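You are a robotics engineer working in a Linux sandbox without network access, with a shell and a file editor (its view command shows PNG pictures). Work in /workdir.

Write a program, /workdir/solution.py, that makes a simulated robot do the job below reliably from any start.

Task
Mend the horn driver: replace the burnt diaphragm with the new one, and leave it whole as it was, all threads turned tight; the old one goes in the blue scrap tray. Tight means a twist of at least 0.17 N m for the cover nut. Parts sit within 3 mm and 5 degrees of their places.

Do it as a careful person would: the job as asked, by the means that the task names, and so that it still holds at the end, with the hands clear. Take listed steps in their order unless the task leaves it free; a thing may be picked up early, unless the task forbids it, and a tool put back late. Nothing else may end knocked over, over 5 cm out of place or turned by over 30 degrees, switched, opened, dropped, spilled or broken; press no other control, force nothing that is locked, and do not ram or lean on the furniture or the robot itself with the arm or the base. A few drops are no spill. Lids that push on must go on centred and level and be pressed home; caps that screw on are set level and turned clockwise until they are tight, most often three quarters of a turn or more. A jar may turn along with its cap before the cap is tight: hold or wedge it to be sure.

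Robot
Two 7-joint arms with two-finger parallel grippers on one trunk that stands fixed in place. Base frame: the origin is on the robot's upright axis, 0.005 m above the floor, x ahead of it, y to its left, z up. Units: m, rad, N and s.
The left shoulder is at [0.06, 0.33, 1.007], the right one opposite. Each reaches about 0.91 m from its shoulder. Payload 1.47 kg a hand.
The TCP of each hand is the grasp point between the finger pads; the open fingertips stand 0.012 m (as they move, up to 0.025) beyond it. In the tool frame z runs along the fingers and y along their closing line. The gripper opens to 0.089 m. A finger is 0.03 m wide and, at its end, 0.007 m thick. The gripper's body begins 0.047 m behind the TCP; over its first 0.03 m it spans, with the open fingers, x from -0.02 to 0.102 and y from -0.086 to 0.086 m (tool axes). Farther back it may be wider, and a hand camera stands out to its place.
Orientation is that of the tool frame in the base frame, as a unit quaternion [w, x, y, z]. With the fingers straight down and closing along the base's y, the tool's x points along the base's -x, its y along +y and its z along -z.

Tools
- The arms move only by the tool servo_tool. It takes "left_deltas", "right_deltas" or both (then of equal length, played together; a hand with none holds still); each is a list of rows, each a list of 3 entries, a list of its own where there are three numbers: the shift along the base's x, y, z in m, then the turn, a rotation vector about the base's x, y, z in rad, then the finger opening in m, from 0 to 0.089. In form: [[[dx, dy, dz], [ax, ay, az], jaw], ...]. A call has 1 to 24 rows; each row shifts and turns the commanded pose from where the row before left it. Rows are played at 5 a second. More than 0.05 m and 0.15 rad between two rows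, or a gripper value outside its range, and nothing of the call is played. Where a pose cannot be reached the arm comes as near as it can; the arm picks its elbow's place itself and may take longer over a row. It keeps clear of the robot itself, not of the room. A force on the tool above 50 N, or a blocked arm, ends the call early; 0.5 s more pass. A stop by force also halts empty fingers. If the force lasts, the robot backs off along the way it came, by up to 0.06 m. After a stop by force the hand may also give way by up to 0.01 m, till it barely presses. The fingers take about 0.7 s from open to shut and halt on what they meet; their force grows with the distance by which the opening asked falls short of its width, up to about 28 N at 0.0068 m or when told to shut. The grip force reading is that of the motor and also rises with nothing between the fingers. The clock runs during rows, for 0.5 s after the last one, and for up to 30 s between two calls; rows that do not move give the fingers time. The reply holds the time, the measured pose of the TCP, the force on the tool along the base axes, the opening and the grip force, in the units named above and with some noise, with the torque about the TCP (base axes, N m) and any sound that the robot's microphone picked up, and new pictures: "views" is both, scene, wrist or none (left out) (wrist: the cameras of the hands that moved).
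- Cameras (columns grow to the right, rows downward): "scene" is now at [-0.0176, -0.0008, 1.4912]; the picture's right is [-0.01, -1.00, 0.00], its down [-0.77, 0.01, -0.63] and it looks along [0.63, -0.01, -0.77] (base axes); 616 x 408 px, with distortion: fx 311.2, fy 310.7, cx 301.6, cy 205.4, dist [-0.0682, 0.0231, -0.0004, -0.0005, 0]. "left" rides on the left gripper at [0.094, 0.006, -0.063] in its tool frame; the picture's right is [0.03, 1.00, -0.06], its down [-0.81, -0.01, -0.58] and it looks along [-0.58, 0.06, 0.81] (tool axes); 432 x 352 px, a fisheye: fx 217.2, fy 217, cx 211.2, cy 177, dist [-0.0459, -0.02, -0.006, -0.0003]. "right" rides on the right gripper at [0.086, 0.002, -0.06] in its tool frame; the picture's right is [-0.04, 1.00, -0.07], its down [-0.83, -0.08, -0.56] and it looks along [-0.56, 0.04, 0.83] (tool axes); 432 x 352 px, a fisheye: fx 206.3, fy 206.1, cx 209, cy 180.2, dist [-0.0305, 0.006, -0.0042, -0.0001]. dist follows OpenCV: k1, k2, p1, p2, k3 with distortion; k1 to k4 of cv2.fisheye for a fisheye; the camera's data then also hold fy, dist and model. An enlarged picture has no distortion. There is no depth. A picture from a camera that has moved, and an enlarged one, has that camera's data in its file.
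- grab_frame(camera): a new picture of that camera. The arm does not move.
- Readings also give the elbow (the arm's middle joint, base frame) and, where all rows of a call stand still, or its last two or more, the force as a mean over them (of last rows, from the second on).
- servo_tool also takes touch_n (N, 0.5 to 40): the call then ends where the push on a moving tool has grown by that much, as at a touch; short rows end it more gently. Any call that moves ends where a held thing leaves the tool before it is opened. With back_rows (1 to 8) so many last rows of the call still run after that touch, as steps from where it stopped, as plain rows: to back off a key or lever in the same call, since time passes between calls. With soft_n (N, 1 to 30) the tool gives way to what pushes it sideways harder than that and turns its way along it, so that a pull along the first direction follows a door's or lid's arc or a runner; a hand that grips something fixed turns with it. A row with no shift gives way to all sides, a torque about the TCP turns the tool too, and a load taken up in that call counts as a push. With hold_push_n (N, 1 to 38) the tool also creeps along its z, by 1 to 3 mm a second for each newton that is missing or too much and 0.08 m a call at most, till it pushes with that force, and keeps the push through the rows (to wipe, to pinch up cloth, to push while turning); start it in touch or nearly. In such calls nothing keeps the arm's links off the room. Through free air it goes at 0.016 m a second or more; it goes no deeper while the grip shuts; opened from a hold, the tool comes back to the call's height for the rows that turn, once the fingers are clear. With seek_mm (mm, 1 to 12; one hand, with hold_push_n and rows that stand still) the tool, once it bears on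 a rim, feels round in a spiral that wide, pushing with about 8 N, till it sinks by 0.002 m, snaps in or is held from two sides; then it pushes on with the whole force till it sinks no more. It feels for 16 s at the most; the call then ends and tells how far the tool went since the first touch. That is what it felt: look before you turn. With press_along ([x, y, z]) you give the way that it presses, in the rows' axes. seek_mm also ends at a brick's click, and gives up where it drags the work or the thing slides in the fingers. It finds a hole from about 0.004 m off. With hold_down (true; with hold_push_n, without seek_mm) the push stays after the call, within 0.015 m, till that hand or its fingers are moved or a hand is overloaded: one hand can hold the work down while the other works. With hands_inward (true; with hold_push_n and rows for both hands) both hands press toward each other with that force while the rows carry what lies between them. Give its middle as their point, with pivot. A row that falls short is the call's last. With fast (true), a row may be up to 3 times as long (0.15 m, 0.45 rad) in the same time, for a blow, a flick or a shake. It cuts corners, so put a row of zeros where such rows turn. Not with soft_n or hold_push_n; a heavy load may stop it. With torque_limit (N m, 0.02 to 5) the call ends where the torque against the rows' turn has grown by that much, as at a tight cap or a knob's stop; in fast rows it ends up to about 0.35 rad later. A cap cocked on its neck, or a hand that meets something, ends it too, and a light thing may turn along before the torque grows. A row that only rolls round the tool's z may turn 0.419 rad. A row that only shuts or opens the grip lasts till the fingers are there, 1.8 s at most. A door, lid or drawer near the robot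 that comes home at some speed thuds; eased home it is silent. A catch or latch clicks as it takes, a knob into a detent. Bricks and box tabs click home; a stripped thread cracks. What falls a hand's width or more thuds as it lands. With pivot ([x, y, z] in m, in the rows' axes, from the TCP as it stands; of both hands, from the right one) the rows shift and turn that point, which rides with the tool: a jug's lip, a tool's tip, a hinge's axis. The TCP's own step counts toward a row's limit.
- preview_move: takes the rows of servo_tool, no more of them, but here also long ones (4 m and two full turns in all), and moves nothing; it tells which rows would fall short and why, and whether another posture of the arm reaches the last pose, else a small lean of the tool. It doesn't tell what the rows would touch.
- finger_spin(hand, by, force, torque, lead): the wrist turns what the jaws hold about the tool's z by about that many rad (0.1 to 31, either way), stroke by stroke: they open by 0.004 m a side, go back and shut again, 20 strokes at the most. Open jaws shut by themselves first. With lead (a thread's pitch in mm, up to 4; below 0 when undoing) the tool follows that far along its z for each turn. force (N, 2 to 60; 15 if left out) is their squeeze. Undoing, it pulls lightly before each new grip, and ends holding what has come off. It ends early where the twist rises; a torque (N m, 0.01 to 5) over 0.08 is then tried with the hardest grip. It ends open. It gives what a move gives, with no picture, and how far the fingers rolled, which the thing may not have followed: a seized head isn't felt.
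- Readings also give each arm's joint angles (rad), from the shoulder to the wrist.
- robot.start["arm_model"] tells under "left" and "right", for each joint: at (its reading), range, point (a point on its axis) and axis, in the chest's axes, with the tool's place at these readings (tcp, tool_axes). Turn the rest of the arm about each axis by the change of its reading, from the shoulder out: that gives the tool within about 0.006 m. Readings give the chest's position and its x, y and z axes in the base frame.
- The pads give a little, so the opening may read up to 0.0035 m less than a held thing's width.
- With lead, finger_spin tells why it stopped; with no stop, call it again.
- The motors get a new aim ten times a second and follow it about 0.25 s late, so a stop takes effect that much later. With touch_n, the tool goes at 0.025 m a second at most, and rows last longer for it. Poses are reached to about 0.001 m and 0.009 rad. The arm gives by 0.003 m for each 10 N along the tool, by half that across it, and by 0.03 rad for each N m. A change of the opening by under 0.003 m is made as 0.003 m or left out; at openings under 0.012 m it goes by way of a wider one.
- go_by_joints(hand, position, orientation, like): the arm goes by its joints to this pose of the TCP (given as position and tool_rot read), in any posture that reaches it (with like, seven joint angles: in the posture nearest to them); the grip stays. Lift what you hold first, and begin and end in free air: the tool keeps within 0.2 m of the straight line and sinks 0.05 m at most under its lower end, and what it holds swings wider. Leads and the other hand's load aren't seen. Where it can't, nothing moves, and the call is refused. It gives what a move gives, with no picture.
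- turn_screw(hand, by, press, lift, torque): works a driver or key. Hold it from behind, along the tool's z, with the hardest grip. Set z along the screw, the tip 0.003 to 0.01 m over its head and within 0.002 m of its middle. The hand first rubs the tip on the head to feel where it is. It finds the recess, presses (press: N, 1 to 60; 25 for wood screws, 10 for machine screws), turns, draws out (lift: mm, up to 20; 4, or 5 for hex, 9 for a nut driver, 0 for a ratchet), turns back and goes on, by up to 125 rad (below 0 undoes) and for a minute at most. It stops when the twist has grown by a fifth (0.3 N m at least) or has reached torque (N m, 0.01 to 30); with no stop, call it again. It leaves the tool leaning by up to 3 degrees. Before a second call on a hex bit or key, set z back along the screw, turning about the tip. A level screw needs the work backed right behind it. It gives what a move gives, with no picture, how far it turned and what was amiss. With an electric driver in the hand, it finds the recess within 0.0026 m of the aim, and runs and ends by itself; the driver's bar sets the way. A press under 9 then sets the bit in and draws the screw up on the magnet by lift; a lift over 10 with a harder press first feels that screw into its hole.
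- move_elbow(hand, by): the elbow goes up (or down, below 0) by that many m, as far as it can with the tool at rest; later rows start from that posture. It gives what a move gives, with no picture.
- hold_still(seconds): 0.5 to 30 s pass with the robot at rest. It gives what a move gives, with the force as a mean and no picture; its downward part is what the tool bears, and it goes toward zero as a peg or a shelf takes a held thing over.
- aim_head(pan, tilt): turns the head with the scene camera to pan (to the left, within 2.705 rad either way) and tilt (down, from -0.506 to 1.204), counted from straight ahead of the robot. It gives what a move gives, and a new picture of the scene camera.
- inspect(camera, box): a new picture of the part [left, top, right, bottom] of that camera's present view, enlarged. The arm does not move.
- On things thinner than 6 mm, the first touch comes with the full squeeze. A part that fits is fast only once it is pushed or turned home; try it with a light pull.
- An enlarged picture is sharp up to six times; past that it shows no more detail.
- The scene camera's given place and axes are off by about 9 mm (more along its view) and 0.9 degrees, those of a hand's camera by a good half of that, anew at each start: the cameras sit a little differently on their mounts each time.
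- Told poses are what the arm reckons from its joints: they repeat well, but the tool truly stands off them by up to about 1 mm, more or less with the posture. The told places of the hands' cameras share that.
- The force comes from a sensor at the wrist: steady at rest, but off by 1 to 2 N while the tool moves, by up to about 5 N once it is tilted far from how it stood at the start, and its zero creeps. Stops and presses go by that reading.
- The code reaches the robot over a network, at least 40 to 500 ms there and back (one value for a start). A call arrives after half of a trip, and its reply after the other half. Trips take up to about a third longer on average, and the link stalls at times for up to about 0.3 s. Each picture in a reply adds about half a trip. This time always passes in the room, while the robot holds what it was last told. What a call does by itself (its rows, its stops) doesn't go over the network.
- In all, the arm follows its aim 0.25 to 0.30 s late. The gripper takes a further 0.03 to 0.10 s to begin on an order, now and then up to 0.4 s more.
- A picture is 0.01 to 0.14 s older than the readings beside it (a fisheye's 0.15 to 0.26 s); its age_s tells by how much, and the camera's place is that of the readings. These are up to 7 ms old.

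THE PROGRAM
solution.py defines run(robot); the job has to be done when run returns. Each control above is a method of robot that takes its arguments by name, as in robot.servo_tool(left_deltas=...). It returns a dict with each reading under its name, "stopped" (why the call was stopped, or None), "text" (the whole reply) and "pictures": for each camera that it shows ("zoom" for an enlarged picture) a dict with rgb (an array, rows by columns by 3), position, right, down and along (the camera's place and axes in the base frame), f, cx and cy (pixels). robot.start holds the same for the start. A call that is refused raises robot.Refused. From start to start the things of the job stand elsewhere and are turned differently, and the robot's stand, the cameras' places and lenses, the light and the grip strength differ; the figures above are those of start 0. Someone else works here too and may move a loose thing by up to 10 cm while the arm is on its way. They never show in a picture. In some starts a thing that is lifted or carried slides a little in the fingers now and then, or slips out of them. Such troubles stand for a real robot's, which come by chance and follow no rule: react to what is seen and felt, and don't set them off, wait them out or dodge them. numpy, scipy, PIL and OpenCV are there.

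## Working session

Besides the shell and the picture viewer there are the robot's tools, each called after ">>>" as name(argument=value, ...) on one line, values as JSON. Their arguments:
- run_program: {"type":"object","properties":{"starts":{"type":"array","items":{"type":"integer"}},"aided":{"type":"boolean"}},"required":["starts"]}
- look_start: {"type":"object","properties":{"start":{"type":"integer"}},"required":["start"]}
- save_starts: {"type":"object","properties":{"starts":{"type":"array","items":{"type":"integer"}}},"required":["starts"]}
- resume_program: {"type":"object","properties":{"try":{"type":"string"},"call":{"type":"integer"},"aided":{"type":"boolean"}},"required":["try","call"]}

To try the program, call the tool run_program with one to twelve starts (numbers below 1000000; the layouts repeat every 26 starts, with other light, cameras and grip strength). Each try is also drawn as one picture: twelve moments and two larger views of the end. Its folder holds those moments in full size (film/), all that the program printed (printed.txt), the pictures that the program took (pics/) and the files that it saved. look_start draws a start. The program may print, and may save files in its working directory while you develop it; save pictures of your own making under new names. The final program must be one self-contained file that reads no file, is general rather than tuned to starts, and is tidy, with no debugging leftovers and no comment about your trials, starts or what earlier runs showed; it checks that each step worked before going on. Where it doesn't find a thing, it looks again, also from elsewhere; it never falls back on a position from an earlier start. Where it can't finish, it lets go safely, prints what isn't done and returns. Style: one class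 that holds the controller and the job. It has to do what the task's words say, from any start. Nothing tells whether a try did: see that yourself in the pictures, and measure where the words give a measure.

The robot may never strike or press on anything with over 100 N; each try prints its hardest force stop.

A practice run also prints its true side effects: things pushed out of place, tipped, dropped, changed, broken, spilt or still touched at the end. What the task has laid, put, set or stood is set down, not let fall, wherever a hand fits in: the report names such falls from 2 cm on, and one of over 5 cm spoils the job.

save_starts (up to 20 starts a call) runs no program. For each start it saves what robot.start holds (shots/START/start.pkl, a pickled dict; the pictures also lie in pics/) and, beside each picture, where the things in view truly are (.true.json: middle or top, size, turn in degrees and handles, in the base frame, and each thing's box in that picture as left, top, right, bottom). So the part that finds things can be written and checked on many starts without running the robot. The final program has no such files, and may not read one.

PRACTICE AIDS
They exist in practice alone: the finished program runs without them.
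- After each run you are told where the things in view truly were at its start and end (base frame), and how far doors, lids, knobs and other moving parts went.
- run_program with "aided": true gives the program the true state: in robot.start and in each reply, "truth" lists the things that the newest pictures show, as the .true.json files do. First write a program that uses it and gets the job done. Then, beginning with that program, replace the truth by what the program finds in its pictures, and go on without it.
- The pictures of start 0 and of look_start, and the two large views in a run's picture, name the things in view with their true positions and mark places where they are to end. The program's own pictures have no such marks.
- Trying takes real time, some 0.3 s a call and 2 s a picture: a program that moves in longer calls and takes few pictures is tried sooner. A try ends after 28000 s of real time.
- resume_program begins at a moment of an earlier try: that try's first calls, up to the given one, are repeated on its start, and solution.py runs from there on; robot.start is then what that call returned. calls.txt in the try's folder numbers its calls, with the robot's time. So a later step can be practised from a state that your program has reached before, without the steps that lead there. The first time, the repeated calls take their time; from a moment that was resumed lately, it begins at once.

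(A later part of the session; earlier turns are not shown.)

```bash
cd /workdir; sed -n 1,430p core.py
```

```text
"""Mends a horn driver: opens it, scraps the burnt diaphragm, fits the new one and closes it.

Every part is described by a few upright tubes. Their outlines are fitted to the edges in the
pictures, which gives a pose: [x, y, z of the foot, yaw, tilt about x, tilt about y].
A step that finds something amiss raises RuntimeError and is tried again from a safe state.
"""
from functools import partial
from types import SimpleNamespace

import cv2
import numpy as np
from scipy import ndimage
from scipy.optimize import least_squares
from scipy.spatial.transform import Rotation

UP = np.array([0.0, 0.0, 1.0])

# Shapes at nominal size, as tubes: x, y, bottom, top, outer radius, inner radius.
STUDS = [(0.0517 * np.cos(a), 0.0517 * np.sin(a)) for a in np.radians([0, 120, 240])]
PLATE_TOP, RING_SEAT, POST_TOP, NUT_SEAT, STUD_TOP = 0.044, 0.053, 0.0598, 0.0658, 0.077
MAGNET = ([(0, 0, 0.0342, PLATE_TOP, 0.0627, 0)]
          + [(x, y, PLATE_TOP, POST_TOP, 0.0075, 0) for x, y in STUDS]
          + [(x, y, POST_TOP, STUD_TOP - 0.0008, 0.0028, 0) for x, y in STUDS])
COVER = ([(0, 0, 0, 0.006, 0.063, 0), (0, 0, 0.006, 0.025, 0.0165, 0), (0, 0, 0.025, 0.025, 0, 0.0103)]
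         + [(x, y, 0.006, 0.006, 0, 0.0035) for x, y in STUDS])
NUT = [(0, 0, 0.0047, 0.016, 0.0102, 0), (0, 0, 0, 0.0047, 0.0063, 0), (0, 0, 0, 0.016, 0, 0.0031)]
RING = [(0, 0, 0.0009, 0.0065, 0.0258, 0.0185)]
DIAPHRAGM = [(0, 0, 0.0009, 0.0086, 0.0255, 0), (0, 0, 0.0086, 0.0104, 0.0176, 0)]
TRAY_FLOOR, TRAY_RIM, TRAY_WALL = 0.004, 0.022, 0.004

# How a fallen part can lie: tilt about x, tilt about y, rise of its middle.
LEVEL = [(0, 0, 0)]
TOPPLED = [(np.pi, 0, -0.005)] + [(np.pi / 2 * np.cos(a), np.pi / 2 * np.sin(a), 0) for a in np.arange(0, 6.2, 0.35)]
SLANTED = [(x / 10, y / 10, 0) for x in range(-6, 7) for y in range(-6, 7) if np.hypot(x, y) < 6.5]

# Colours, from the logarithms of red / green, blue / green and brightness against the bench.
COLOURS = {
    'brass or glare': lambda red, blue, light: (blue < -0.17) & (red > -0.12) & (red < 0.4) | (light > 0.05),
    'orange': lambda red, blue, light: (red > 0.25) & (blue < -0.12),
    'blue': lambda red, blue, light: blue - red > 0.1,
    'deep blue': lambda red, blue, light: (blue - red > 0.5) & (blue > 0.28),
    'cream': lambda red, blue, light: (np.hypot(red, blue) < 0.22) & (light > -0.9),
    'dark': lambda red, blue, light: (light < -0.5) & (blue - red < 0.12) & (red < 0.35),
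}

USUAL_BENCH = 0.76      # only aims the first looks; the height is then measured
TRAVEL = 0.14           # height of the TCP over the bench between places
REST = np.array([0.36, 0.57, 1.08])
REST_JOINTS = [-0.64, -0.32, 0.0, 2.04, 0.0, 1.42, 0.9]
ROLL = 2.5              # the hand's turn to either side of pointing its camera away from the shoulder
LEANS = np.arange(-7, 21) / 20      # within these the hand's body stays clear of the bench
WRIST_BACK, WRIST_ASIDE, ARM_LENGTH = 0.247, 0.076, 0.636
FINGERTIP = ([0, 0.021, 0.033, 0.052, 0.07, 0.089], [0.0244, 0.0253, 0.0246, 0.0225, 0.0188, 0.0123])
FINGER_SIDE = 0.015
LEAD = 0.001 / (2 * np.pi)
TIGHT, TIGHT_AIM = 0.20, 0.26


class HornMender:
    """The controller of both arms, its eyes, and the job."""

    def __init__(self, robot):
        self.robot = robot
        self.state = dict(robot.start)
        self.hands = [self.new_hand('left', 1), self.new_hand('right', -1)]
        self.main = self.hands[0]
        self.head = SimpleNamespace(name='scene', pan=None, lens=None, fix=np.zeros(6), white=None)
        self.bench, self.scale = USUAL_BENCH, 1.0
        self.map = self.tray = self.home = None
        self.driver = self.new_part('driver', MAGNET)
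        self.cover = self.new_part('cover', COVER, 'blue', 0.028, 0.033, 0.0095, (0, 0, POST_TOP))
        self.ring = self.new_part('spacer ring', RING, 'cream', 0.022, 0.052, 0.0018, (0, 0, RING_SEAT))
        self.old = self.new_part('burnt diaphragm', DIAPHRAGM, 'dark', 0.022, 0.052, 0.0018, (0, 0, PLATE_TOP))
        self.new = self.new_part('new diaphragm', DIAPHRAGM, 'orange', 0.022, 0.052, 0.0018, (0, 0, PLATE_TOP))
        self.nuts = [self.new_part(f'nut {i + 1}', NUT, 'brass or glare', 0.007, 0.021, 0.003, (x, y, NUT_SEAT))
                     for i, (x, y) in enumerate(STUDS)]
        self.parts = [*self.nuts, self.cover, self.ring, self.old, self.new]
        for part in self.parts:
            part.mounted = part is not self.new

    def new_hand(self, name, side):
        hand = SimpleNamespace(name=name, side=side, shoulder=np.array([0.06, 0.33 * side, 1.007]),
                               jaw=0.089, holding=None, resting=True, calibrated=False,
                               lens=self.state['pictures'][name], fix=np.zeros(6), white=None)
        self.follow_readings(hand)
        hand.lens_pose = hand.position, hand.rotation
        return hand

    @staticmethod
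    def new_part(name, tubes, colour=None, face=0.0, width=0.0, grip=0.0, seat=(0, 0, 0)):
        """face: a radius that shows the colour; grip: the fingertips' height over the foot."""
        gripped = min(tubes, key=lambda tube: abs(2 * tube[4] - width))
        return SimpleNamespace(name=name, tubes=np.array(tubes), colour=colour, face=face, width=width, grip=grip,
                               waist=np.mean(gripped[2:4]), seat=np.array(seat), threaded=tubes is NUT,
                               pose=None, mounted=False, proud=0.0, lost=False,
                               offset=0.024 * UP, hold=Rotation.from_rotvec([np.pi, 0, 0]), grip_yaw=0.0)

    # ------------------------------------------------------------------ geometry

    @staticmethod
    def wrap(angle, period=2 * np.pi):
        return (angle + period / 2) % period - period / 2

    @staticmethod
    def attitude(yaw, lean=0.0):
        """Fingers down with the camera toward yaw; a lean swings the fingers toward the camera's side."""
        return Rotation.from_euler('ZYX', [yaw, -lean, np.pi])

    @staticmethod
    def frame(pose):
        return Rotation.from_rotvec(pose[..., [4, 5, 5]] * [1, 1, 0]) * Rotation.from_rotvec(pose[..., 3:4] * UP)

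    @staticmethod
    def pose_of(position, rotation):
        yaw = 2 * np.arctan2(*rotation.as_quat()[2:])
        return np.r_[position, yaw, (rotation * Rotation.from_rotvec(-yaw * UP)).as_rotvec()[:2]]

    @staticmethod
    def tilt(pose):
        return np.hypot(pose[4], pose[5])

    @staticmethod
    def along(yaw):
        return np.array([np.cos(yaw), np.sin(yaw), 0.0])

    @staticmethod
    def circle(radius, count):
        angles = np.linspace(0, 2 * np.pi, count, endpoint=False)
        return radius * np.c_[np.cos(angles), np.sin(angles), np.zeros(count)]

    @staticmethod
    def around(pose, reach, step, rises=(0,), turns=(0,)):
        """A grid of poses about the given one."""
        line = np.arange(-reach, reach + step / 2, step)
        return pose + np.stack(np.meshgrid(line, line, rises, turns, 0, 0), -1).reshape(-1, 6)

    @staticmethod
    def bearing(hand, point):
        return np.arctan2(point[1] - hand.shoulder[1], point[0] - hand.shoulder[0])

    def height(self, part):
        return part.tubes[:, 3].max() * self.scale

    def radius(self, part):
        return part.tubes[0, 4] * self.scale

    def middle(self, part, poses):
        """The middle of the tube by which a part is gripped."""
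        return poses[..., :3] + self.frame(poses).apply(part.waist * self.scale * UP)

    def lowest(self, part, pose):
        tubes, tilt = part.tubes * self.scale, self.tilt(pose)
        return pose[2] + np.min(tubes[:, 2:4] * np.cos(tilt) - tubes[:, 4:5] * abs(np.sin(tilt)))

    def tipped(self, part, poses, postures):
        """Every pose in every posture, tipped about the part's middle."""
        groups = []
        for *tilt, rise in postures:
            groups.append(poses + np.r_[0, 0, 0, 0, tilt])
            groups[-1][:, :3] += self.middle(part, poses) - self.middle(part, groups[-1]) + rise * UP
        return np.vstack(groups)

    def seat_pose(self, part):
        return self.driver.pose + np.r_[self.frame(self.driver.pose).apply(part.seat * self.scale), 0, 0, 0]

    def set_driver(self, pose):
        self.driver.pose = pose
        for part in self.parts:
            if part.mounted:
                part.pose = self.seat_pose(part)
                part.pose[2] += part.proud

    def assembly(self):
        """The tubes of the driver with all that is mounted on it."""
        return np.vstack([self.driver.tubes] + [part.tubes + np.r_[part.seat, part.seat[2], 0, 0]
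                                                for part in self.parts if part.mounted])

    def standing(self, but=None):
        """The things whose places are known and that are in no hand."""
        skip = [but] + [hand.holding for hand in self.hands]
        return [thing for thing in [self.driver] + self.parts
                if thing.pose is not None and not thing.lost and all(thing is not other for other in skip)]

    def outside_tray(self, points):
        """How far points lie outside the tray's outline (below zero: inside)."""
        local = (points[..., :3] - self.tray.pose[:3]) @ self.frame(self.tray.pose).as_matrix()
        return (np.abs(local[..., :2]) - self.tray.size / 2).max(-1)

    # ------------------------------------------------------------------ moving

    def call(self, tool, **arguments):
        reply = getattr(self.robot, tool)(**arguments)
        self.state.update(reply)
        return reply

    def read(self, hand, name):
        return np.array(self.state[f'{hand.name}_{name}'], float)

    def measured(self, hand):
        return self.read(hand, 'position'), Rotation.from_quat(np.roll(self.read(hand, 'tool_rot'), -1))

    def heading(self, hand):
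        """The yaw and lean of the commanded pose."""
        x, bearing = hand.rotation.apply([1, 0, 0]), self.bearing(hand, hand.position)
        return bearing + self.wrap(np.arctan2(x[1], x[0]) - bearing), np.arcsin(x[2])

    def follow_readings(self, hand):
        hand.position, hand.rotation = self.measured(hand)
        hand.yaw, hand.lean = self.heading(hand)

    def play(self, hand, path, **options):
        """Runs through waypoints [x, y, z, yaw, lean, jaw]; returns why it stopped early, or None."""
        for first in range(0, len(path), 24):
            origin, rows = hand.position, []
            for *position, hand.yaw, hand.lean, hand.jaw in path[first:first + 24]:
                shift = np.round(position - hand.position, 4)
                turn = np.round((self.attitude(hand.yaw, hand.lean) * hand.rotation.inv()).as_rotvec(), 3)
                hand.position, hand.rotation = hand.position + shift, Rotation.from_rotvec(turn) * hand.rotation
                rows.append([shift.tolist(), turn.tolist(), float(hand.jaw)])
            stopped = self.call('servo_tool', **{f'{hand.name}_deltas': rows}, **options)['stopped']
            way = hand.position - origin
            if stopped and "row's line" in stopped and way.any():
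                hand.position = origin + way * (way @ (self.read(hand, 'position') - origin)) / (way @ way)
            elif stopped:
                self.follow_readings(hand)
            if stopped:
                return stopped
        return None

    def line(self, hand, position=None, yaw=None, lean=None, jaw=None, step=0.04, turn=0.13, pause=0):
        """Waypoints along a straight line; what is left out stays as it is."""
        start = np.r_[hand.position, self.heading(hand), hand.jaw if jaw is None else jaw]
        goal = np.r_[hand.position if position is None else position, hand.yaw if yaw is None else yaw,
                     hand.lean if lean is None else lean, start[5]]
        way = goal - start
        count = int(np.ceil(max(np.linalg.norm(way[:3]) / step, np.linalg.norm(way[3:5]) / turn, 1)))
        return [start + way * k / count for k in range(1, count + 1)] + [goal] * pause

    def move(self, hand, position=None, guard=None, **how):
        """A move through free air; with a guard it stops at a push of that many newtons."""
        stopped = self.play(hand, self.line(hand, position, **how), **({'touch_n': guard} if guard else {}))
        self.check_hold(hand)
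        if stopped:
            raise RuntimeError(stopped)

    def settle(self, hand, position):
        """A short move that is corrected till the readings agree with it."""
        for _ in range(5):
            self.move(hand, position, pause=2)
            error = self.read(hand, 'position') - position
            if np.linalg.norm(error[:2]) < 0.0006 and abs(error[2]) < 0.0008:
                return
            hand.position = hand.position + np.clip(0.7 * error, -0.003, 0.003)

    def touch_down(self, hand, level, force=3.0):
        """Feels down to a little under a TCP level; returns how far over it the hand met something."""
        goal = np.r_[hand.position[:2], level - 0.005]
        step = max(0.001, (hand.position[2] - goal[2]) / 21)
        stopped = self.play(hand, self.line(hand, goal, step=step, pause=2), touch_n=force)
        self.check_hold(hand)
        if not stopped:
            raise RuntimeError('nothing was felt under the hand')
        return self.read(hand, 'position')[2] - level

    def overreach(self, hand, points, yaw=0.0, lean=0.0):
        """By how much the arm is too short for these places of the TCP."""
        axis = self.attitude(yaw, lean).apply(UP)
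        wrist = points - WRIST_BACK * axis - hand.shoulder
        across = np.linalg.norm(np.cross(wrist, axis), axis=-1) - WRIST_ASIDE
        return np.hypot(across, wrist @ axis) - ARM_LENGTH

    def within_reach(self, hand, point, yaw, lean):
        """The nearest reachable place on the way from a point toward the shoulder."""
        places = point - np.arange(0, 0.4, 0.002)[:, None] * self.along(self.bearing(hand, point))
        return places[np.argmax(self.overreach(hand, places, yaw, lean) < 0.003)]

    def rise(self, hand):
        if hand.position[2] < self.bench + TRAVEL - 0.005:
            self.move(hand, self.within_reach(hand, np.r_[hand.position[:2], self.bench + TRAVEL], hand.yaw, hand.lean))

    def travel(self, hand, point, yaw, lean=0.0, jaw=None, height=TRAVEL):
        """Goes over everything on the bench to above a point, with the other hand out of the way."""
        for other in self.hands:
            if other is not hand:
                self.rest(other)
        if hand.resting:
            bearing = self.bearing(hand, point)
            self.swing(hand, self.ready_point(hand, point), yaw,
                       [-hand.side * bearing, 0.25, 0.0, 1.6, 0.0, 1.3, hand.side * (yaw - bearing)])
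            hand.resting = False
        self.rise(hand)
        goal = self.within_reach(hand, np.r_[point[:2], self.bench + height], yaw, lean)
        self.move(hand, goal, yaw=yaw, lean=lean, jaw=jaw, pause=2)

    def ready_point(self, hand, point):
        """A place in free air on the way to a point."""
        return hand.shoulder + 0.54 * self.along(self.bearing(hand, point))

    def swing(self, hand, position, yaw, joints):
        """Goes by the joints, into a posture that leaves the wrist room to roll both ways."""
        self.call('go_by_joints', hand=hand.name, position=position.tolist(), like=[float(q) for q in joints],
                  orientation=np.roll(self.attitude(yaw).as_quat(), 1).tolist())
        self.follow_readings(hand)
        hand.lean = 0.0

    def rest(self, hand):
        if not hand.resting:
            self.rise(hand)
            self.move(hand, self.ready_point(hand, hand.position), lean=0.0)
            self.fold(hand)

    def fold(self, hand):
        self.swing(hand, REST * [1, hand.side, 1], hand.side * np.pi / 2, REST_JOINTS)
        hand.resting = True

    # ------------------------------------------------------------------ pictures

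    @staticmethod
    def axes(picture):
        return np.array([picture['right'], picture['down'], picture['along']])

    def corrected(self, picture, fix):
        """The picture with its camera shifted and turned by a fix, given in the camera's axes."""
        right, down, along = Rotation.from_rotvec(fix[3:]).as_matrix() @ self.axes(picture)
        return {**picture, 'position': picture['position'] + fix[:3] @ self.axes(picture),
                'right': right, 'down': down, 'along': along}

    def project(self, picture, points):
        local = (points - picture['position']) @ self.axes(picture).T
        off, k = np.hypot(local[..., 0], local[..., 1]) + 1e-12, picture.get('dist')
        if k is not None and picture.get('model') == 'fisheye':
            angle = np.arctan2(off, local[..., 2])
            bent = angle * np.polyval([*k[::-1], 1], angle ** 2)
        else:
            slope = off / np.maximum(local[..., 2], 1e-3)
            bent = slope if k is None else slope * np.polyval([k[1], k[0], 1], slope ** 2)
        focal = [picture['f'], picture.get('fy', picture['f'])]
        return local[..., :2] * (bent / off)[..., None] * focal + [picture['cx'], picture['cy']]

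    @staticmethod
    def sample(image, pixels):
        """The channels of an image at (column, row) places, channel first; zero outside it."""
        places = [pixels[..., 1], pixels[..., 0]]
        return np.array([ndimage.map_coordinates(channel, places, order=1, output=np.float32)
                         for channel in np.atleast_3d(image).transpose(2, 0, 1)])

    @staticmethod
    def tints(rgb):
        red, green, blue = cv2.split(np.log(cv2.GaussianBlur(rgb.astype(np.float32), (0, 0), 1.0) + 8))
        return np.dstack([red - green, blue - green, green])

    def develop(self, camera, picture):
        return {**self.corrected(picture, camera.fix), 'raw': picture,
                'tints': self.tints(picture['rgb']) - camera.white}

    def snap(self, camera):
        """A whole picture; the bench in a camera's first one sets its white."""
        picture = self.call('grab_frame', camera=camera.name)['pictures'][camera.name]
        if camera.white is None:
            points = self.bench_poses()[:, :3]
            points = points[(points - picture['position']) @ picture['along'] > 0.15]
            tints = self.sample(self.tints(picture['rgb']), self.project(picture, points)).T
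            tints = tints[(np.abs(tints[:, :2]) < 0.3).all(1) & tints.any(1)]
            camera.white = np.median(tints[tints[:, 2] >= np.percentile(tints[:, 2], 80)], 0)
            camera.white[2] = min(camera.white[2], np.log(240))
        return self.develop(camera, picture)

    def enlarge(self, camera, box):
        reply = self.call('inspect', camera=camera.name, box=[int(edge) for edge in box])
        return self.develop(camera, reply['pictures']['zoom'])

    def zoom(self, camera, point, radius):
        """An enlarged picture of what lies within a radius of a point."""
        lens = camera.lens
        if camera is not self.head:
            position, rotation = self.measured(camera)
            turn = rotation * camera.lens_pose[1].inv()
            lens = {**lens, 'position': position + turn.apply(lens['position'] - camera.lens_pose[0]),
                    **{axis: turn.apply(lens[axis]) for axis in ('right', 'down', 'along')}}
        lens = self.corrected(lens, camera.fix)
        rims = np.vstack([point + self.circle(radius, 24) + rise * UP for rise in (-0.004, 0.018)])
        local = (rims - lens['position']) @ self.axes(lens).T
        slopes = np.clip(local[:, :2] / np.maximum(local[:, 2:], 0.01), -0.85, 0.85)
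        corners = np.array([[x, y, 1] for y in (slopes[:, 1].min(), slopes[:, 1].max())
                            for x in (slopes[:, 0].min(), slopes[:, 0].max())])
        u, v = self.project(lens, lens['position'] + corners @ self.axes(lens)).T
        size = np.array(lens['rgb'].shape[1::-1])
        low = np.clip([max(u[0], u[2]), max(v[0], v[1])], 0, size - 24)
        high = np.clip([min(u[1], u[3]), min(v[2], v[3])], low + 24, size)
        return self.enlarge(camera, [*low, *high])

    # ------------------------------------------------------------------ fitting shapes

    def outline(self, tubes, pose, picture):
        """Points and tangents, in the shape's own axes, of the edges that the camera can see."""
        tubes = tubes * self.scale
        eye = self.frame(pose).inv().apply(picture['position'] - pose[:3])
        points, tangents = [], []
        for x, y, bottom, top, outer, inner in tubes:
            for radius in filter(None, (outer, inner)):
                rim = self.circle(radius, int(np.clip(4000 * radius, 20, 72)))
                for z in {bottom, top}:
                    points.append(rim + [x, y, z])
                    tangents.append(np.cross(UP, rim) / radius)
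            away, heights = np.hypot(eye[0] - x, eye[1] - y), np.arange(bottom + 0.001, top - 0.001, 0.0015)
            if away > 2 * outer > 0:
                for angle in np.arctan2(eye[1] - y, eye[0] - x) + np.arccos(outer / away) * np.array([-1, 1]):
                    points.append([x, y, 0] + outer * self.along(angle) + heights[:, None] * UP)
                    tangents.append(np.tile(UP, (len(heights), 1)))
        points, tangents = np.vstack(points), np.vstack(tangents)
        rays, seen = eye - points, np.ones(len(points), bool)
        beyond = 3 * tubes[0, 4] / np.linalg.norm(eye)
        for x, y, bottom, top, outer, inner in tubes:
            share = np.linspace(*np.clip(([[bottom], [top]] - points[:, 2]) / rays[:, 2], 0, beyond), 10)
            off = np.hypot(points[:, 0] + share * rays[:, 0] - x, points[:, 1] + share * rays[:, 1] - y)
            seen &= ~((share > 1e-6) & (off < outer - 1e-5) & (off > inner + 1e-5)).any(0)
        return points[seen], tangents[seen]

    def trace(self, picture, points, tangents):
        """Where edge points fall in a picture, and the edge's normals there."""
        pixels = self.project(picture, points)
        ahead = self.project(picture, points + 1e-4 * tangents) - pixels
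        return pixels, ahead[..., ::-1] * [1, -1] / (np.linalg.norm(ahead, axis=-1, keepdims=True) + 1e-12)

    @staticmethod
    def gradients(picture, blur):
        image = cv2.GaussianBlur(np.sqrt(picture['rgb'].astype(np.float32) + 8), (0, 0), blur)
        return cv2.Sobel(image, -1, 1, 0) * blur / 8, cv2.Sobel(image, -1, 0, 1) * blur / 8

    def match(self, picture, tubes, poses, slack):
```

```bash
cd /workdir; sed -n 430,860p core.py
```

```text
    def match(self, picture, tubes, poses, slack):
        """For each pose, how well (up to 1) the picture has edges along the outline, give or take a slack."""
        distance = np.linalg.norm(poses[:, :3].mean(0) - picture['position'])
        blur = max(0.8, slack * picture['f'] / distance)
        gx, gy = self.gradients(picture, blur)
        field = np.dstack([(gx * gx - gy * gy).sum(2), (2 * gx * gy).sum(2)])
        field /= ndimage.maximum_filter((gx * gx + gy * gy).sum(2), 2 * int(blur) + 1)[..., None] + 0.008
        scores = np.zeros(len(poses))
        for angles in np.unique(poses[:, 3:], axis=0):
            group = np.flatnonzero((poses[:, 3:] == angles).all(1))
            for batch in np.array_split(group, len(group) // 1500 + 1):
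                middle = poses[batch].mean(0)
                points, tangents = map(self.frame(middle).apply, self.outline(tubes, middle, picture))
                pixels, normals = self.trace(picture, points + poses[batch, None, :3], tangents)
                (straight, skew), nx, ny = self.sample(field, pixels), normals[..., 0], normals[..., 1]
                scores[batch] = (straight * (nx * nx - ny * ny) + 2 * skew * nx * ny).mean(1)
        return scores

    def nearest_edges(self, picture, tubes, pose, span):
        """Finds the edges beside an outline; returns a function that tells how far a pose misses them."""
        points, tangents = self.outline(tubes, pose, picture)
        pixels, normals = self.trace(picture, self.frame(pose).apply(points) + pose[:3], self.frame(pose).apply(tangents))
        width = max(2.5, span * picture['f'] / np.linalg.norm(pose[:3] - picture['position']))
        steps = np.linspace(-width, width, 41)
        places = pixels[:, None] + steps[:, None] * normals[:, None]
        gx, gy = (self.sample(gradient, places) for gradient in self.gradients(picture, 1.0))
        strength = np.linalg.norm(gx * normals[:, :1] + gy * normals[:, 1:], axis=0)
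        peaks = strength[:, 1:-1] * (strength[:, 1:-1] >= np.maximum(strength[:, :-2], strength[:, 2:]))
        peaks = peaks * np.exp(-(steps[1:-1] / width) ** 2)
        offsets, weights = steps[1 + peaks.argmax(1)], peaks.max(1) / (peaks.max(1) + 0.1)

        def misses(other):
            moved = self.project(picture, self.frame(other).apply(points) + other[:3]) - pixels
            return weights * ((moved * normals).sum(1) - offsets) / width
        return misses

    def best_matches(self, pictures, tubes, poses, slack):
        """The best of the poses in each attitude, in order of merit."""
        poses = poses[np.argsort(-sum(self.match(picture, tubes, poses, slack) for picture in pictures))]
        return poses[np.sort(np.unique(poses[:, 3:], axis=0, return_index=True)[1])]

    def fit(self, pictures, tubes, poses, free=(0, 1), slack=0.0007):
        """Takes the best of some poses and refines its free entries; returns the pose and its match."""
        poses = self.best_matches(pictures, tubes, poses, slack)[:20]
        ray = np.r_[sum(picture['position'] - poses[0, :3] for picture in pictures), 0, 0, 0]
        rises = np.arange(-0.012, 0.013, 0.002) if 2 in free else [0]
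        poses = np.vstack([self.around(pose + rise * ray / ray[2], 0.003, 0.0006) for pose in poses for rise in rises])
        pose = self.best_matches(pictures, tubes, poses, 0.0004)[0]
        basis = np.eye(6)[list(free)] * [1, 1, 1, 30, 30, 30] * 0.001
        for span in (0.002, 0.0012, 0.0008, 0.0006):
            edges = [self.nearest_edges(picture, tubes, pose, span) for picture in pictures]
            change = least_squares(lambda x: np.hstack([0.01 * x] + [misses(pose + x @ basis) for misses in edges]),
                                   np.zeros(len(basis)), loss='cauchy', f_scale=0.2).x
            pose = pose + change @ basis
        return pose, np.mean([self.match(picture, tubes, pose[None], 0.0005) for picture in pictures])

    def coloured(self, picture, part, poses):
        """Which of the poses have the part's colour on their upper face."""
        face = (self.circle(part.face, 16) + (part.tubes[0, 3] - part.waist) * UP) * self.scale
        tints = self.sample(picture['tints'], self.project(picture, self.middle(part, poses)[:, None] + face))
        return (COLOURS[part.colour](*tints) & tints.any(0)).mean(1) > 0.45

    def spot(self, pictures, part, poses, free=(0, 1), slack=0.0007):
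        """The pose of a part that is seen at about one of the given poses, or None."""
        poses = poses[self.coloured(pictures[-1], part, poses)]
        if not len(poses):
            return None
        pose, score = self.fit(pictures, part.tubes, poses, free, slack)
        if part is self.cover and not part.mounted:
            poses = self.around(pose, 0, 1, turns=np.radians(np.arange(-60, 60, 2)))
            pose, score = self.fit(pictures, part.tubes, poses, (*free, 3))
        return pose if score > (0.3 if 1 < self.tilt(pose) < 2 else 0.35) else None

    def spot_tray(self, picture, centre, reach):
        """The tray's pose and size from the largest deep blue patch, or None."""
        cell = 0.002
        line = np.arange(-reach, reach, cell)
        points = np.stack(np.meshgrid(centre[0] + line, centre[1] + line, self.bench + TRAY_RIM), -1)[:, :, 0]
        blue = COLOURS['deep blue'](*cv2.split(picture['tints'])) & ~self.silhouettes(picture, 0.004)
        plan = self.sample(blue.astype(np.float32), self.project(picture, points))[0] > 0.5
        patches = cv2.findContours(plan.astype(np.uint8), cv2.RETR_EXTERNAL, cv2.CHAIN_APPROX_NONE)[0]
        boxes = [box for box in map(cv2.minAreaRect, patches) if 0.035 < min(box[1]) * cell < 0.13]
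        if not boxes:
            return None
        middle, size, angle = max(boxes, key=lambda box: min(box[1]))
        pose = np.r_[centre[:2] - reach + np.array(middle) * cell, self.bench, np.radians(angle), 0, 0]
        return SimpleNamespace(pose=pose, size=np.array(size) * cell)

    # ------------------------------------------------------------------ room on the bench

    def silhouettes(self, picture, margin, tray=False):
        """A mask of the known things in a picture."""
        bodies = [(thing.pose[:3] + self.circle(self.radius(thing) + margin, 24), self.height(thing))
                  for thing in self.standing()]
        if tray:
            corners = np.array([[1, 1, 0], [1, -1, 0], [-1, -1, 0], [-1, 1, 0]]) * np.r_[self.tray.size / 2 + margin, 0]
            bodies.append((self.tray.pose[:3] + self.frame(self.tray.pose).apply(corners), TRAY_RIM))
        mask = np.zeros(picture['rgb'].shape[:2], np.uint8)
        for foot, height in bodies:
            pixels = np.clip(self.project(picture, np.vstack([foot, foot + height * UP])), -5000, 5000)
            cv2.fillConvexPoly(mask, cv2.convexHull(pixels.astype(np.int32)), 1)
        return mask > 0

    def map_bench(self, picture):
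        """Maps the room between the other things on the bench, and how high they can be at most."""
        tints = picture['tints']
        slope = np.linalg.norm(np.dstack([cv2.Sobel(tints, -1, 1, 0), cv2.Sobel(tints, -1, 0, 1)]), axis=2) / 8
        plain = (np.hypot(tints[..., 0], tints[..., 1]) < 0.09) & (tints[..., 2] > -0.8) & (slope < 0.035)
        labels = ndimage.label(ndimage.binary_erosion(plain, iterations=2))[0]
        bench = labels == 1 + np.bincount(labels.ravel(), minlength=2)[1:].argmax()
        bench = ndimage.binary_dilation(bench, iterations=4)
        outline = cv2.fillConvexPoly(np.zeros(bench.shape, np.float32), cv2.convexHull(cv2.findNonZero(np.uint8(bench))), 1)
        labels = ndimage.label(~(bench | self.silhouettes(picture, 0.014, tray=True)))[0]
        clutter = ((labels > 0) & (np.bincount(labels.ravel())[labels] > 25)).astype(np.float32)
        cell, levels = 0.005, np.arange(0, 0.2, 0.005)
        points = np.stack(np.meshgrid(np.arange(0.3, 1.05, cell), np.arange(-0.7, 0.8, cell), self.bench), -1)[:, :, 0]
        on_bench = self.sample(outline, self.project(picture, points))[0] > 0.5
        hidden = self.sample(clutter, self.project(picture, points[:, :, None] + levels[:, None] * UP))[0] > 0.5
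        seen = self.sample(bench.astype(np.float32), self.project(picture, points))[0] > 0.5
        free = on_bench & ~hidden[..., 0] & (seen | (self.gap(points, self.standing()) < 0.04))
        self.map = SimpleNamespace(points=points, cell=cell, height=np.cumprod(hidden, 2).sum(2) * 0.005 * on_bench,
                                   room=ndimage.distance_transform_edt(free) * cell,
                                   inset=ndimage.distance_transform_edt(on_bench) * cell)

    def mapped(self, layer, points):
        return self.sample(layer, (points[..., :2] - self.map.points[0, 0, :2]) / self.map.cell)[0]

    def skyline(self, points, but=None):
        """The level of the highest thing under each point."""
        level = self.bench + self.mapped(self.map.height, points)
        outside = self.outside_tray(points)
        level = np.maximum(level, self.bench + TRAY_RIM * ((outside > -TRAY_WALL) & (outside < 0.012)))
        for thing in self.standing(but):
            tubes = thing.tubes * self.scale
            tops = thing.pose[:3] + self.frame(thing.pose).apply(tubes[:, [0, 1, 3]])
            for top, radius in zip(tops, tubes[:, 4]):
                under = np.linalg.norm(points[..., :2] - top[:2], axis=-1) < radius + 0.003
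                level = np.maximum(level, top[2] * under)
        return level

    def crowding(self, tcp, yaw, lean, jaw, but):
        """How deep the hand, or its camera's line of sight, would reach into other things."""
        tip = np.interp(jaw, *FINGERTIP)
        fingers = [(x, side * (jaw / 2 + out), z) for x in (-FINGER_SIDE, 0, FINGER_SIDE) for side in (-1, 1)
                   for out, z in ((0.008, tip), (0.013, tip - 0.009), (0.025, -0.012), (0.04, -0.028))]
        body = [(x, y, -0.04) for x in np.arange(-0.04, 0.125, 0.02) for y in np.arange(-0.08, 0.085, 0.02)
                if abs(y) < 0.05 or abs(x) < 0.05]
        wrist = [(-0.05, y, z) for y in (-0.04, 0, 0.04) for z in np.arange(-0.2, -0.07, 0.02)]
        sight = [(x, 0, 0.015 - x) for x in np.arange(0.02, 0.06, 0.01)]
        points = tcp + self.attitude(yaw, lean).apply(fingers + body + wrist + sight)
        depths = np.maximum(self.skyline(points, but) - points[:, 2], 0)
        return depths.max() + depths.mean()

    def stance(self, hand, part, tcp_for, yaw, count=24, leans=(0.0,), effort=lambda yaw, lean: 0.3 * abs(lean)):
        """The cost, yaw and lean of the best way to stand at the place that tcp_for gives for a yaw and lean.

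        The yaws tried are count even steps round from the given one."""
        choices, bearing = [], self.bearing(hand, tcp_for(yaw, 0.0))
        for turn in self.wrap(2 * np.pi / count * np.arange(count)):
            roll = self.wrap(yaw + turn - bearing)
            for lean in leans:
                if abs(roll) < (ROLL + 0.1 if lean < 0.52 else 1.0):
                    tcp = tcp_for(bearing + roll, lean)
                    cost = (50 * max(0, self.overreach(hand, tcp + 0.025 * UP, bearing + roll, lean))
                            + 10 * self.crowding(tcp, bearing + roll, lean, part.width * self.scale + 0.01, part)
                            + effort(bearing + roll, lean) + 0.006 * abs(turn) + 0.001 * roll ** 2)
                    choices.append((cost, bearing + roll, lean))
        return min(choices)

    def gap(self, points, things):
        """The distance from points to the nearest of some things or the tray."""
        gaps = [np.linalg.norm(points[..., :2] - thing.pose[:2], axis=-1) - self.radius(thing) for thing in things]
        return np.min([self.outside_tray(points), *gaps], axis=0)

    def free_place(self, part, hands):
        """A roomy place that the given hands can reach; larger parts that are yet to come off choose first."""
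        points = self.map.points
        room = np.minimum(self.map.room, self.gap(points, self.standing(part)))
        away = np.linalg.norm(points - self.driver.pose[:3], axis=-1)
        claims = [(thing, self.hands if thing is self.old else [self.main])
                  for thing in (self.cover, self.old, self.ring)
                  if self.old.mounted and thing.mounted and self.radius(thing) >= self.radius(part)]
        for thing, takers in claims + [(part, hands)]:
            spare = room - max(self.radius(thing) + 0.01, thing.width / 2 + 0.028)
            brink = np.maximum(self.radius(thing) + 0.05 - self.map.inset, 0)
            cost = 0.5 * np.abs(away - 0.16) + np.maximum(0.015 - spare, 0) + 30 * np.maximum(-spare, 0) + 2 * brink
            for hand in takers:
                cost += 50 * np.maximum(self.overreach(hand, points + 0.06 * UP) + 0.006, 0)
            place = points.reshape(-1, 3)[cost.argmin()]
            room = np.minimum(room, np.linalg.norm(points - place, axis=-1) - self.radius(thing))
        return place

    # ------------------------------------------------------------------ finding things

    def overview(self, pan=0.1):
        """A picture of the bench from the head, with the arms out of the way."""
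        for hand in self.hands:
            self.rest(hand)
        if pan != self.head.pan:
            self.call('aim_head', pan=pan, tilt=0.8)
            self.call('hold_still', seconds=1.0)
            self.head.pan, self.head.lens = pan, self.snap(self.head)['raw']
        rows, columns = self.head.lens['rgb'].shape[:2]
        return self.enlarge(self.head, [0.2 * columns, 0.25 * rows, 0.8 * columns, 0.72 * rows])

    def bench_poses(self, rise=0.0):
        """Level poses all over the part of the bench that the arms can reach."""
        grid = np.meshgrid(np.arange(0.4, 0.95, 0.003), np.arange(-0.65, 0.7, 0.003), self.bench + rise, 0, 0, 0)
        return np.stack(grid, -1).reshape(-1, 6)

    def from_head(self, name, spot):
        """What spot finds in a picture from the head, which turns to both sides if need be."""
        for pan in (0.1, -0.35, 0.55):
            found = spot(self.overview(pan))
            if found is not None:
                return found
        raise RuntimeError(f'the {name} was not found')

    def survey_driver(self):
        """Finds the driver roughly, from the head."""
        def spot(picture):
            poses = self.bench_poses()
            if self.cover.mounted:
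                poses = poses[self.coloured(picture, self.cover, poses + np.r_[self.cover.seat, 0, 0, 0])]
            else:
                poses = poses[np.linalg.norm(poses[:, :2] - self.driver.pose[:2], axis=1) < 0.15]
            if not len(poses):
                return None
            tubes = self.assembly()
            pose = self.fit([picture], tubes[~tubes[:, :2].any(1)], poses, slack=0.002)[0]
            pose[3] = 0.0 if self.driver.pose is None else self.driver.pose[3]
            poses = self.around(pose, 0.012, 0.002, turns=np.radians(np.arange(-60, 60, 3)))
            pose, score = self.fit([self.zoom(self.head, pose[:3] + 0.05 * UP, 0.1)], tubes, poses, (0, 1, 3), 0.0014)
            return pose if score > 0.25 else None
        self.set_driver(self.from_head('driver', spot))

    def survey_bench(self):
        """Finds the tray and the new diaphragm from the head, and maps the rest."""
        self.tray = self.from_head('tray', lambda picture: self.spot_tray(picture, np.array([0.45, 0.0]), 0.55))
        if not self.new.mounted:
            self.new.pose = self.from_head(
                self.new.name, lambda picture: self.spot([picture], self.new, self.bench_poses(), slack=0.002))
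        self.map_bench(self.overview())

    def sight_marks(self, hand, marks, middle):
        """A picture, and the middles of some parts in it (NaN if unseen); the first one is about there."""
        first = marks[0].pose + np.r_[middle - self.middle(marks[0], marks[0].pose), 0, 0, 0]
        picture = self.zoom(hand, first[:3], self.radius(marks[0]) + 0.03)
        poses = self.around(first, 0.05, 0.002, np.arange(-0.024, 0.025, 0.008))
        seen = [self.spot([picture], marks[0], poses, (0, 1, 2), 0.0014)]
        for mark in marks[1:] if seen[0] is not None else ():
            seat = seen[0] + np.r_[self.frame(seen[0]).apply(mark.seat - marks[0].seat) * self.scale, 0, 0, 0]
            seen.append(self.spot([picture], mark, self.around(seat, 0.012, 0.001), (0, 1, 2)))
        middles = np.full((len(marks), 3), np.nan)
        for index, pose in enumerate(seen):
            if pose is not None:
                middles[index] = self.middle(marks[index], pose)
        return picture, middles

    def calibrate(self, hand, marks, doubt, size=0.0):
        """Finds how a hand's camera truly sits, and the middles of some parts, by seeing them from all round.

        doubt tells how far off their known places may be. A size, if given, also tells their distance.
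        A shift of camera and parts together along the vertical stays open."""
        guess, rim = np.array([self.middle(mark, mark.pose) for mark in marks]), self.circle(size, 3)[:, None]
        x, views = np.r_[hand.fix, guess.ravel()], []

        def angles(x):
            return np.array([(self.project(self.corrected(raw, x[:6]), x[6:].reshape(-1, 3) + rim) - pixels) / raw['f']
                             for raw, pixels in views])

        def misses(x):
            return np.r_[np.nan_to_num(angles(x)).ravel() / 0.0017,
                         x[:3] / 0.004, x[3:6] / 0.01, (x[6:] - guess.ravel()) / doubt]

        for roll, height in ((2.0, 0.16), (2.0, 0.075), (0.0, 0.075), (-2.0, 0.075), (-2.0, 0.16)):
            self.travel(hand, x[6:9], self.bearing(hand, x[6:9]) + roll * hand.side, jaw=0.089,
                        height=max(x[8] - self.bench, 0.06) + height)
            if hand.white is None:
                self.snap(hand)
            picture, middles = self.sight_marks(hand, marks, x[6:9])
            views.append((picture['raw'], self.project(picture, middles + rim)))
            x = least_squares(misses, x, loss='soft_l1', x_scale='jac').x
        x = least_squares(misses, x, loss='cauchy', f_scale=2.0, x_scale='jac').x
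        if (np.abs(angles(x)).max(axis=(1, 3)) < 0.007).sum(0).min() < len(views) - 1:
            raise RuntimeError(f'the views of the {marks[0].name} do not agree')
        hand.fix = x[:6]
        return x[6:].reshape(-1, 3), self.axes(picture['raw']) @ UP

    def check_driver(self, hand):
        """Measures the driver's pose from above, and looks for it afresh if it has been moved away."""
        for _ in range(3):
            centre = self.driver.pose[:3]
            bearing = self.bearing(hand, centre)
            yaw = bearing + np.clip(hand.yaw - bearing, -2.0, 2.0)
            self.travel(hand, centre - 0.03 * self.along(yaw), yaw, jaw=0.089, height=TRAVEL + 0.02)
            picture = self.zoom(hand, centre + POST_TOP * UP, 0.078)
            poses = self.around(self.driver.pose, 0.016, 0.002, turns=np.radians(np.arange(-12, 13, 3)))
            pose, score = self.fit([picture], self.assembly(), poses, (0, 1, 3), 0.0014)
            if score > 0.35:
                self.set_driver(pose)
                return picture
            self.survey_driver()
        raise RuntimeError('the driver cannot be made out')

    def stray_poses(self, picture, part, poses, decoys=()):
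        """The ways in which a part can lie at these level poses, except in line with a like part or a decoy."""
        sights = self.middle(part, poses) - picture['position']
        sights /= np.linalg.norm(sights, axis=1, keepdims=True)
        twins = [other.pose for other in self.standing(part) if other.colour == part.colour]
        clear = np.ones(len(poses), bool)
        for decoy in [*twins, *decoys]:
            aside = np.cross(sights, self.middle(part, decoy) - picture['position'])
            clear &= np.linalg.norm(aside, axis=1) > 0.016
        return self.tipped(part, poses[clear], LEVEL + TOPPLED if part.threaded else LEVEL)

    def examine(self, hand, part, middle):
        """The whole pose of a part that lies about there, or None; the two views face the driver."""
        pictures, bearing, away = [], self.bearing(hand, middle), middle - self.driver.pose[:3]
        side = bearing + np.clip(self.wrap(np.arctan2(away[1], away[0]) - bearing), 0.9 - ROLL, ROLL - 0.9)
        for yaw in (side + 0.9, side - 0.9):
            self.travel(hand, middle + 0.02 * self.along(yaw), yaw, jaw=0.089, height=TRAVEL + 0.01)
            pictures.append(self.zoom(hand, middle - part.waist * UP, self.radius(part) + 0.035))
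        level = np.r_[middle - part.waist * UP, part.pose[3], 0, 0]
        poses = self.stray_poses(pictures[-1], part, self.around(level, 0.026, 0.002, np.arange(-0.024, 0.025, 0.004)))
        poses = poses[self.coloured(pictures[-1], part, poses)]
        if len(poses) and not part.threaded:
            level = self.best_matches(pictures, part.tubes, poses, 0.0014)[0]
            poses = self.tipped(part, self.around(level, 0.006, 0.002, (-0.005, 0, 0.005)), SLANTED)
        return self.spot(pictures, part, poses, (0, 1, 2, 4, 5), 0.001)

    def resting_poses(self, part, centre, reach):
        """Where a stray part could lie about a centre: on the bench, in the tray, on the cover or on the driver."""
        poses = self.around(np.r_[centre[:2], self.bench, part.pose[3], 0, 0], reach, 0.003)
        poses[:, 2] += TRAY_FLOOR * (self.outside_tray(poses) < 0)
        for thing in self.standing(part):
            if not thing.threaded:
                over = np.linalg.norm(poses[:, :2] - thing.pose[:2], axis=1) < self.radius(thing)
                poses[:, 2] = np.maximum(poses[:, 2], over * (thing.pose[2] + thing.tubes[0, 3] * self.scale))
        return poses

    def look_about(self, centre, radius):
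        """Pictures of the bench with their centres: first about a point, then behind the driver and farther off."""
        def from_hand(point):
            yaw = self.bearing(self.main, point)
            self.travel(self.main, point + 0.02 * self.along(yaw), yaw, jaw=0.089, height=0.24)
            return self.zoom(self.main, point + 0.02 * UP, radius), point

        def from_head(point):
            self.overview()
            return self.zoom(self.head, point + 0.02 * UP, radius), point

        yield from_hand(centre)
        yield from_head(centre)
        yield from_hand(self.driver.pose[:3] + [0.1, 0, 0])
        yield from map(from_head, centre + self.circle(0.22, 6))

    def search(self, part):
        """Finds a part that has been moved or has fallen."""
        for picture, centre in self.look_about(np.r_[part.pose[:2], self.bench], 0.14 + self.radius(part)):
            tried = []
            while len(tried) < 2:
                poses = self.stray_poses(picture, part, self.resting_poses(part, centre, 0.15), tried)
                tried.append(self.spot([picture], part, poses, slack=0.002))
                if tried[-1] is None:
                    break
                pose = self.examine(self.main, part, self.middle(part, tried[-1]))
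                if pose is not None:
                    if abs(pose[2] - self.bench) < 0.003 and self.tilt(pose) < 0.13:
                        pose[[2, 4, 5]] = self.bench, 0, 0
                    part.pose, part.lost = pose, False
                    return
        raise RuntimeError(f'the {part.name} was not found')

    def sight(self, hand, part):
        """Measures a part's place from close by; it counts as lost if it isn't there."""
        picture = self.zoom(hand, part.pose[:3], self.radius(part) + 0.014)
        pose = self.spot([picture], part, self.around(part.pose, 0.018, 0.001))
        if pose is None or part.mounted and np.linalg.norm(pose[:2] - part.pose[:2]) > 0.004:
            part.lost = not part.mounted
            raise RuntimeError(f'the {part.name} is not where it was')
        if not part.mounted:
            part.pose = pose

    def sight_tray(self, hand):
        """Measures the tray from above, following it till two looks agree."""
        for _ in range(4):
            centre = self.tray.pose[:3]
            yaw = self.bearing(hand, centre)
            self.travel(hand, centre - 0.05 * self.along(yaw), yaw)
            tray = self.spot_tray(self.snap(hand), centre, 0.22)
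            if tray is None:
                break
            self.tray = tray
            if np.linalg.norm(tray.pose[:3] - centre) < 0.02 and tray.size.min() > 0.068:
                return
        raise RuntimeError('the tray is not where it was')

    # ------------------------------------------------------------------ handling

    def check_hold(self, hand):
        part = hand.holding
        if part and self.read(hand, 'width') < 0.5 * part.width:
            part.pose, part.lost, hand.holding = self.held_pose(hand), True, None
            raise RuntimeError(f'the {part.name} slipped out of the fingers')

    def note_hold(self, hand, part, pose):
        position, rotation = self.measured(hand)
        hand.holding, part.pose, part.mounted, part.grip_yaw = part, pose, False, hand.yaw - pose[3]
        part.offset, part.hold = rotation.inv().apply(pose[:3] - position), rotation.inv() * self.frame(pose)

    def held_pose(self, hand):
        position, rotation = self.measured(hand)
        return self.pose_of(position + rotation.apply(hand.holding.offset), rotation * hand.holding.hold)

    @staticmethod
    def levelling(hold):
        """The lean that best levels a part held in this way, and the tilt that then remains."""
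        x, _, z = hold.apply(UP)
        tilts = np.arccos(np.clip(x * np.sin(LEANS) - z * np.cos(LEANS), -1, 1))
        best = np.argmin(tilts + 0.3 * np.abs(LEANS))
        return LEANS[best], tilts[best]

    def sight_held(self, hand):
        """Measures how the part sits in the fingers; tells whether it could be made out."""
        part, expected = hand.holding, self.held_pose(hand)
        picture = self.zoom(hand, expected[:3], self.radius(part) + 0.008)
        pose = self.spot([picture], part, self.around(expected, 0.01, 0.001, (-0.004, 0)), (0, 1, 2, 4, 5))
        if pose is None:
            return False
        if abs(pose[2] - expected[2]) < 0.0012 and self.tilt(pose) < 0.03:
```

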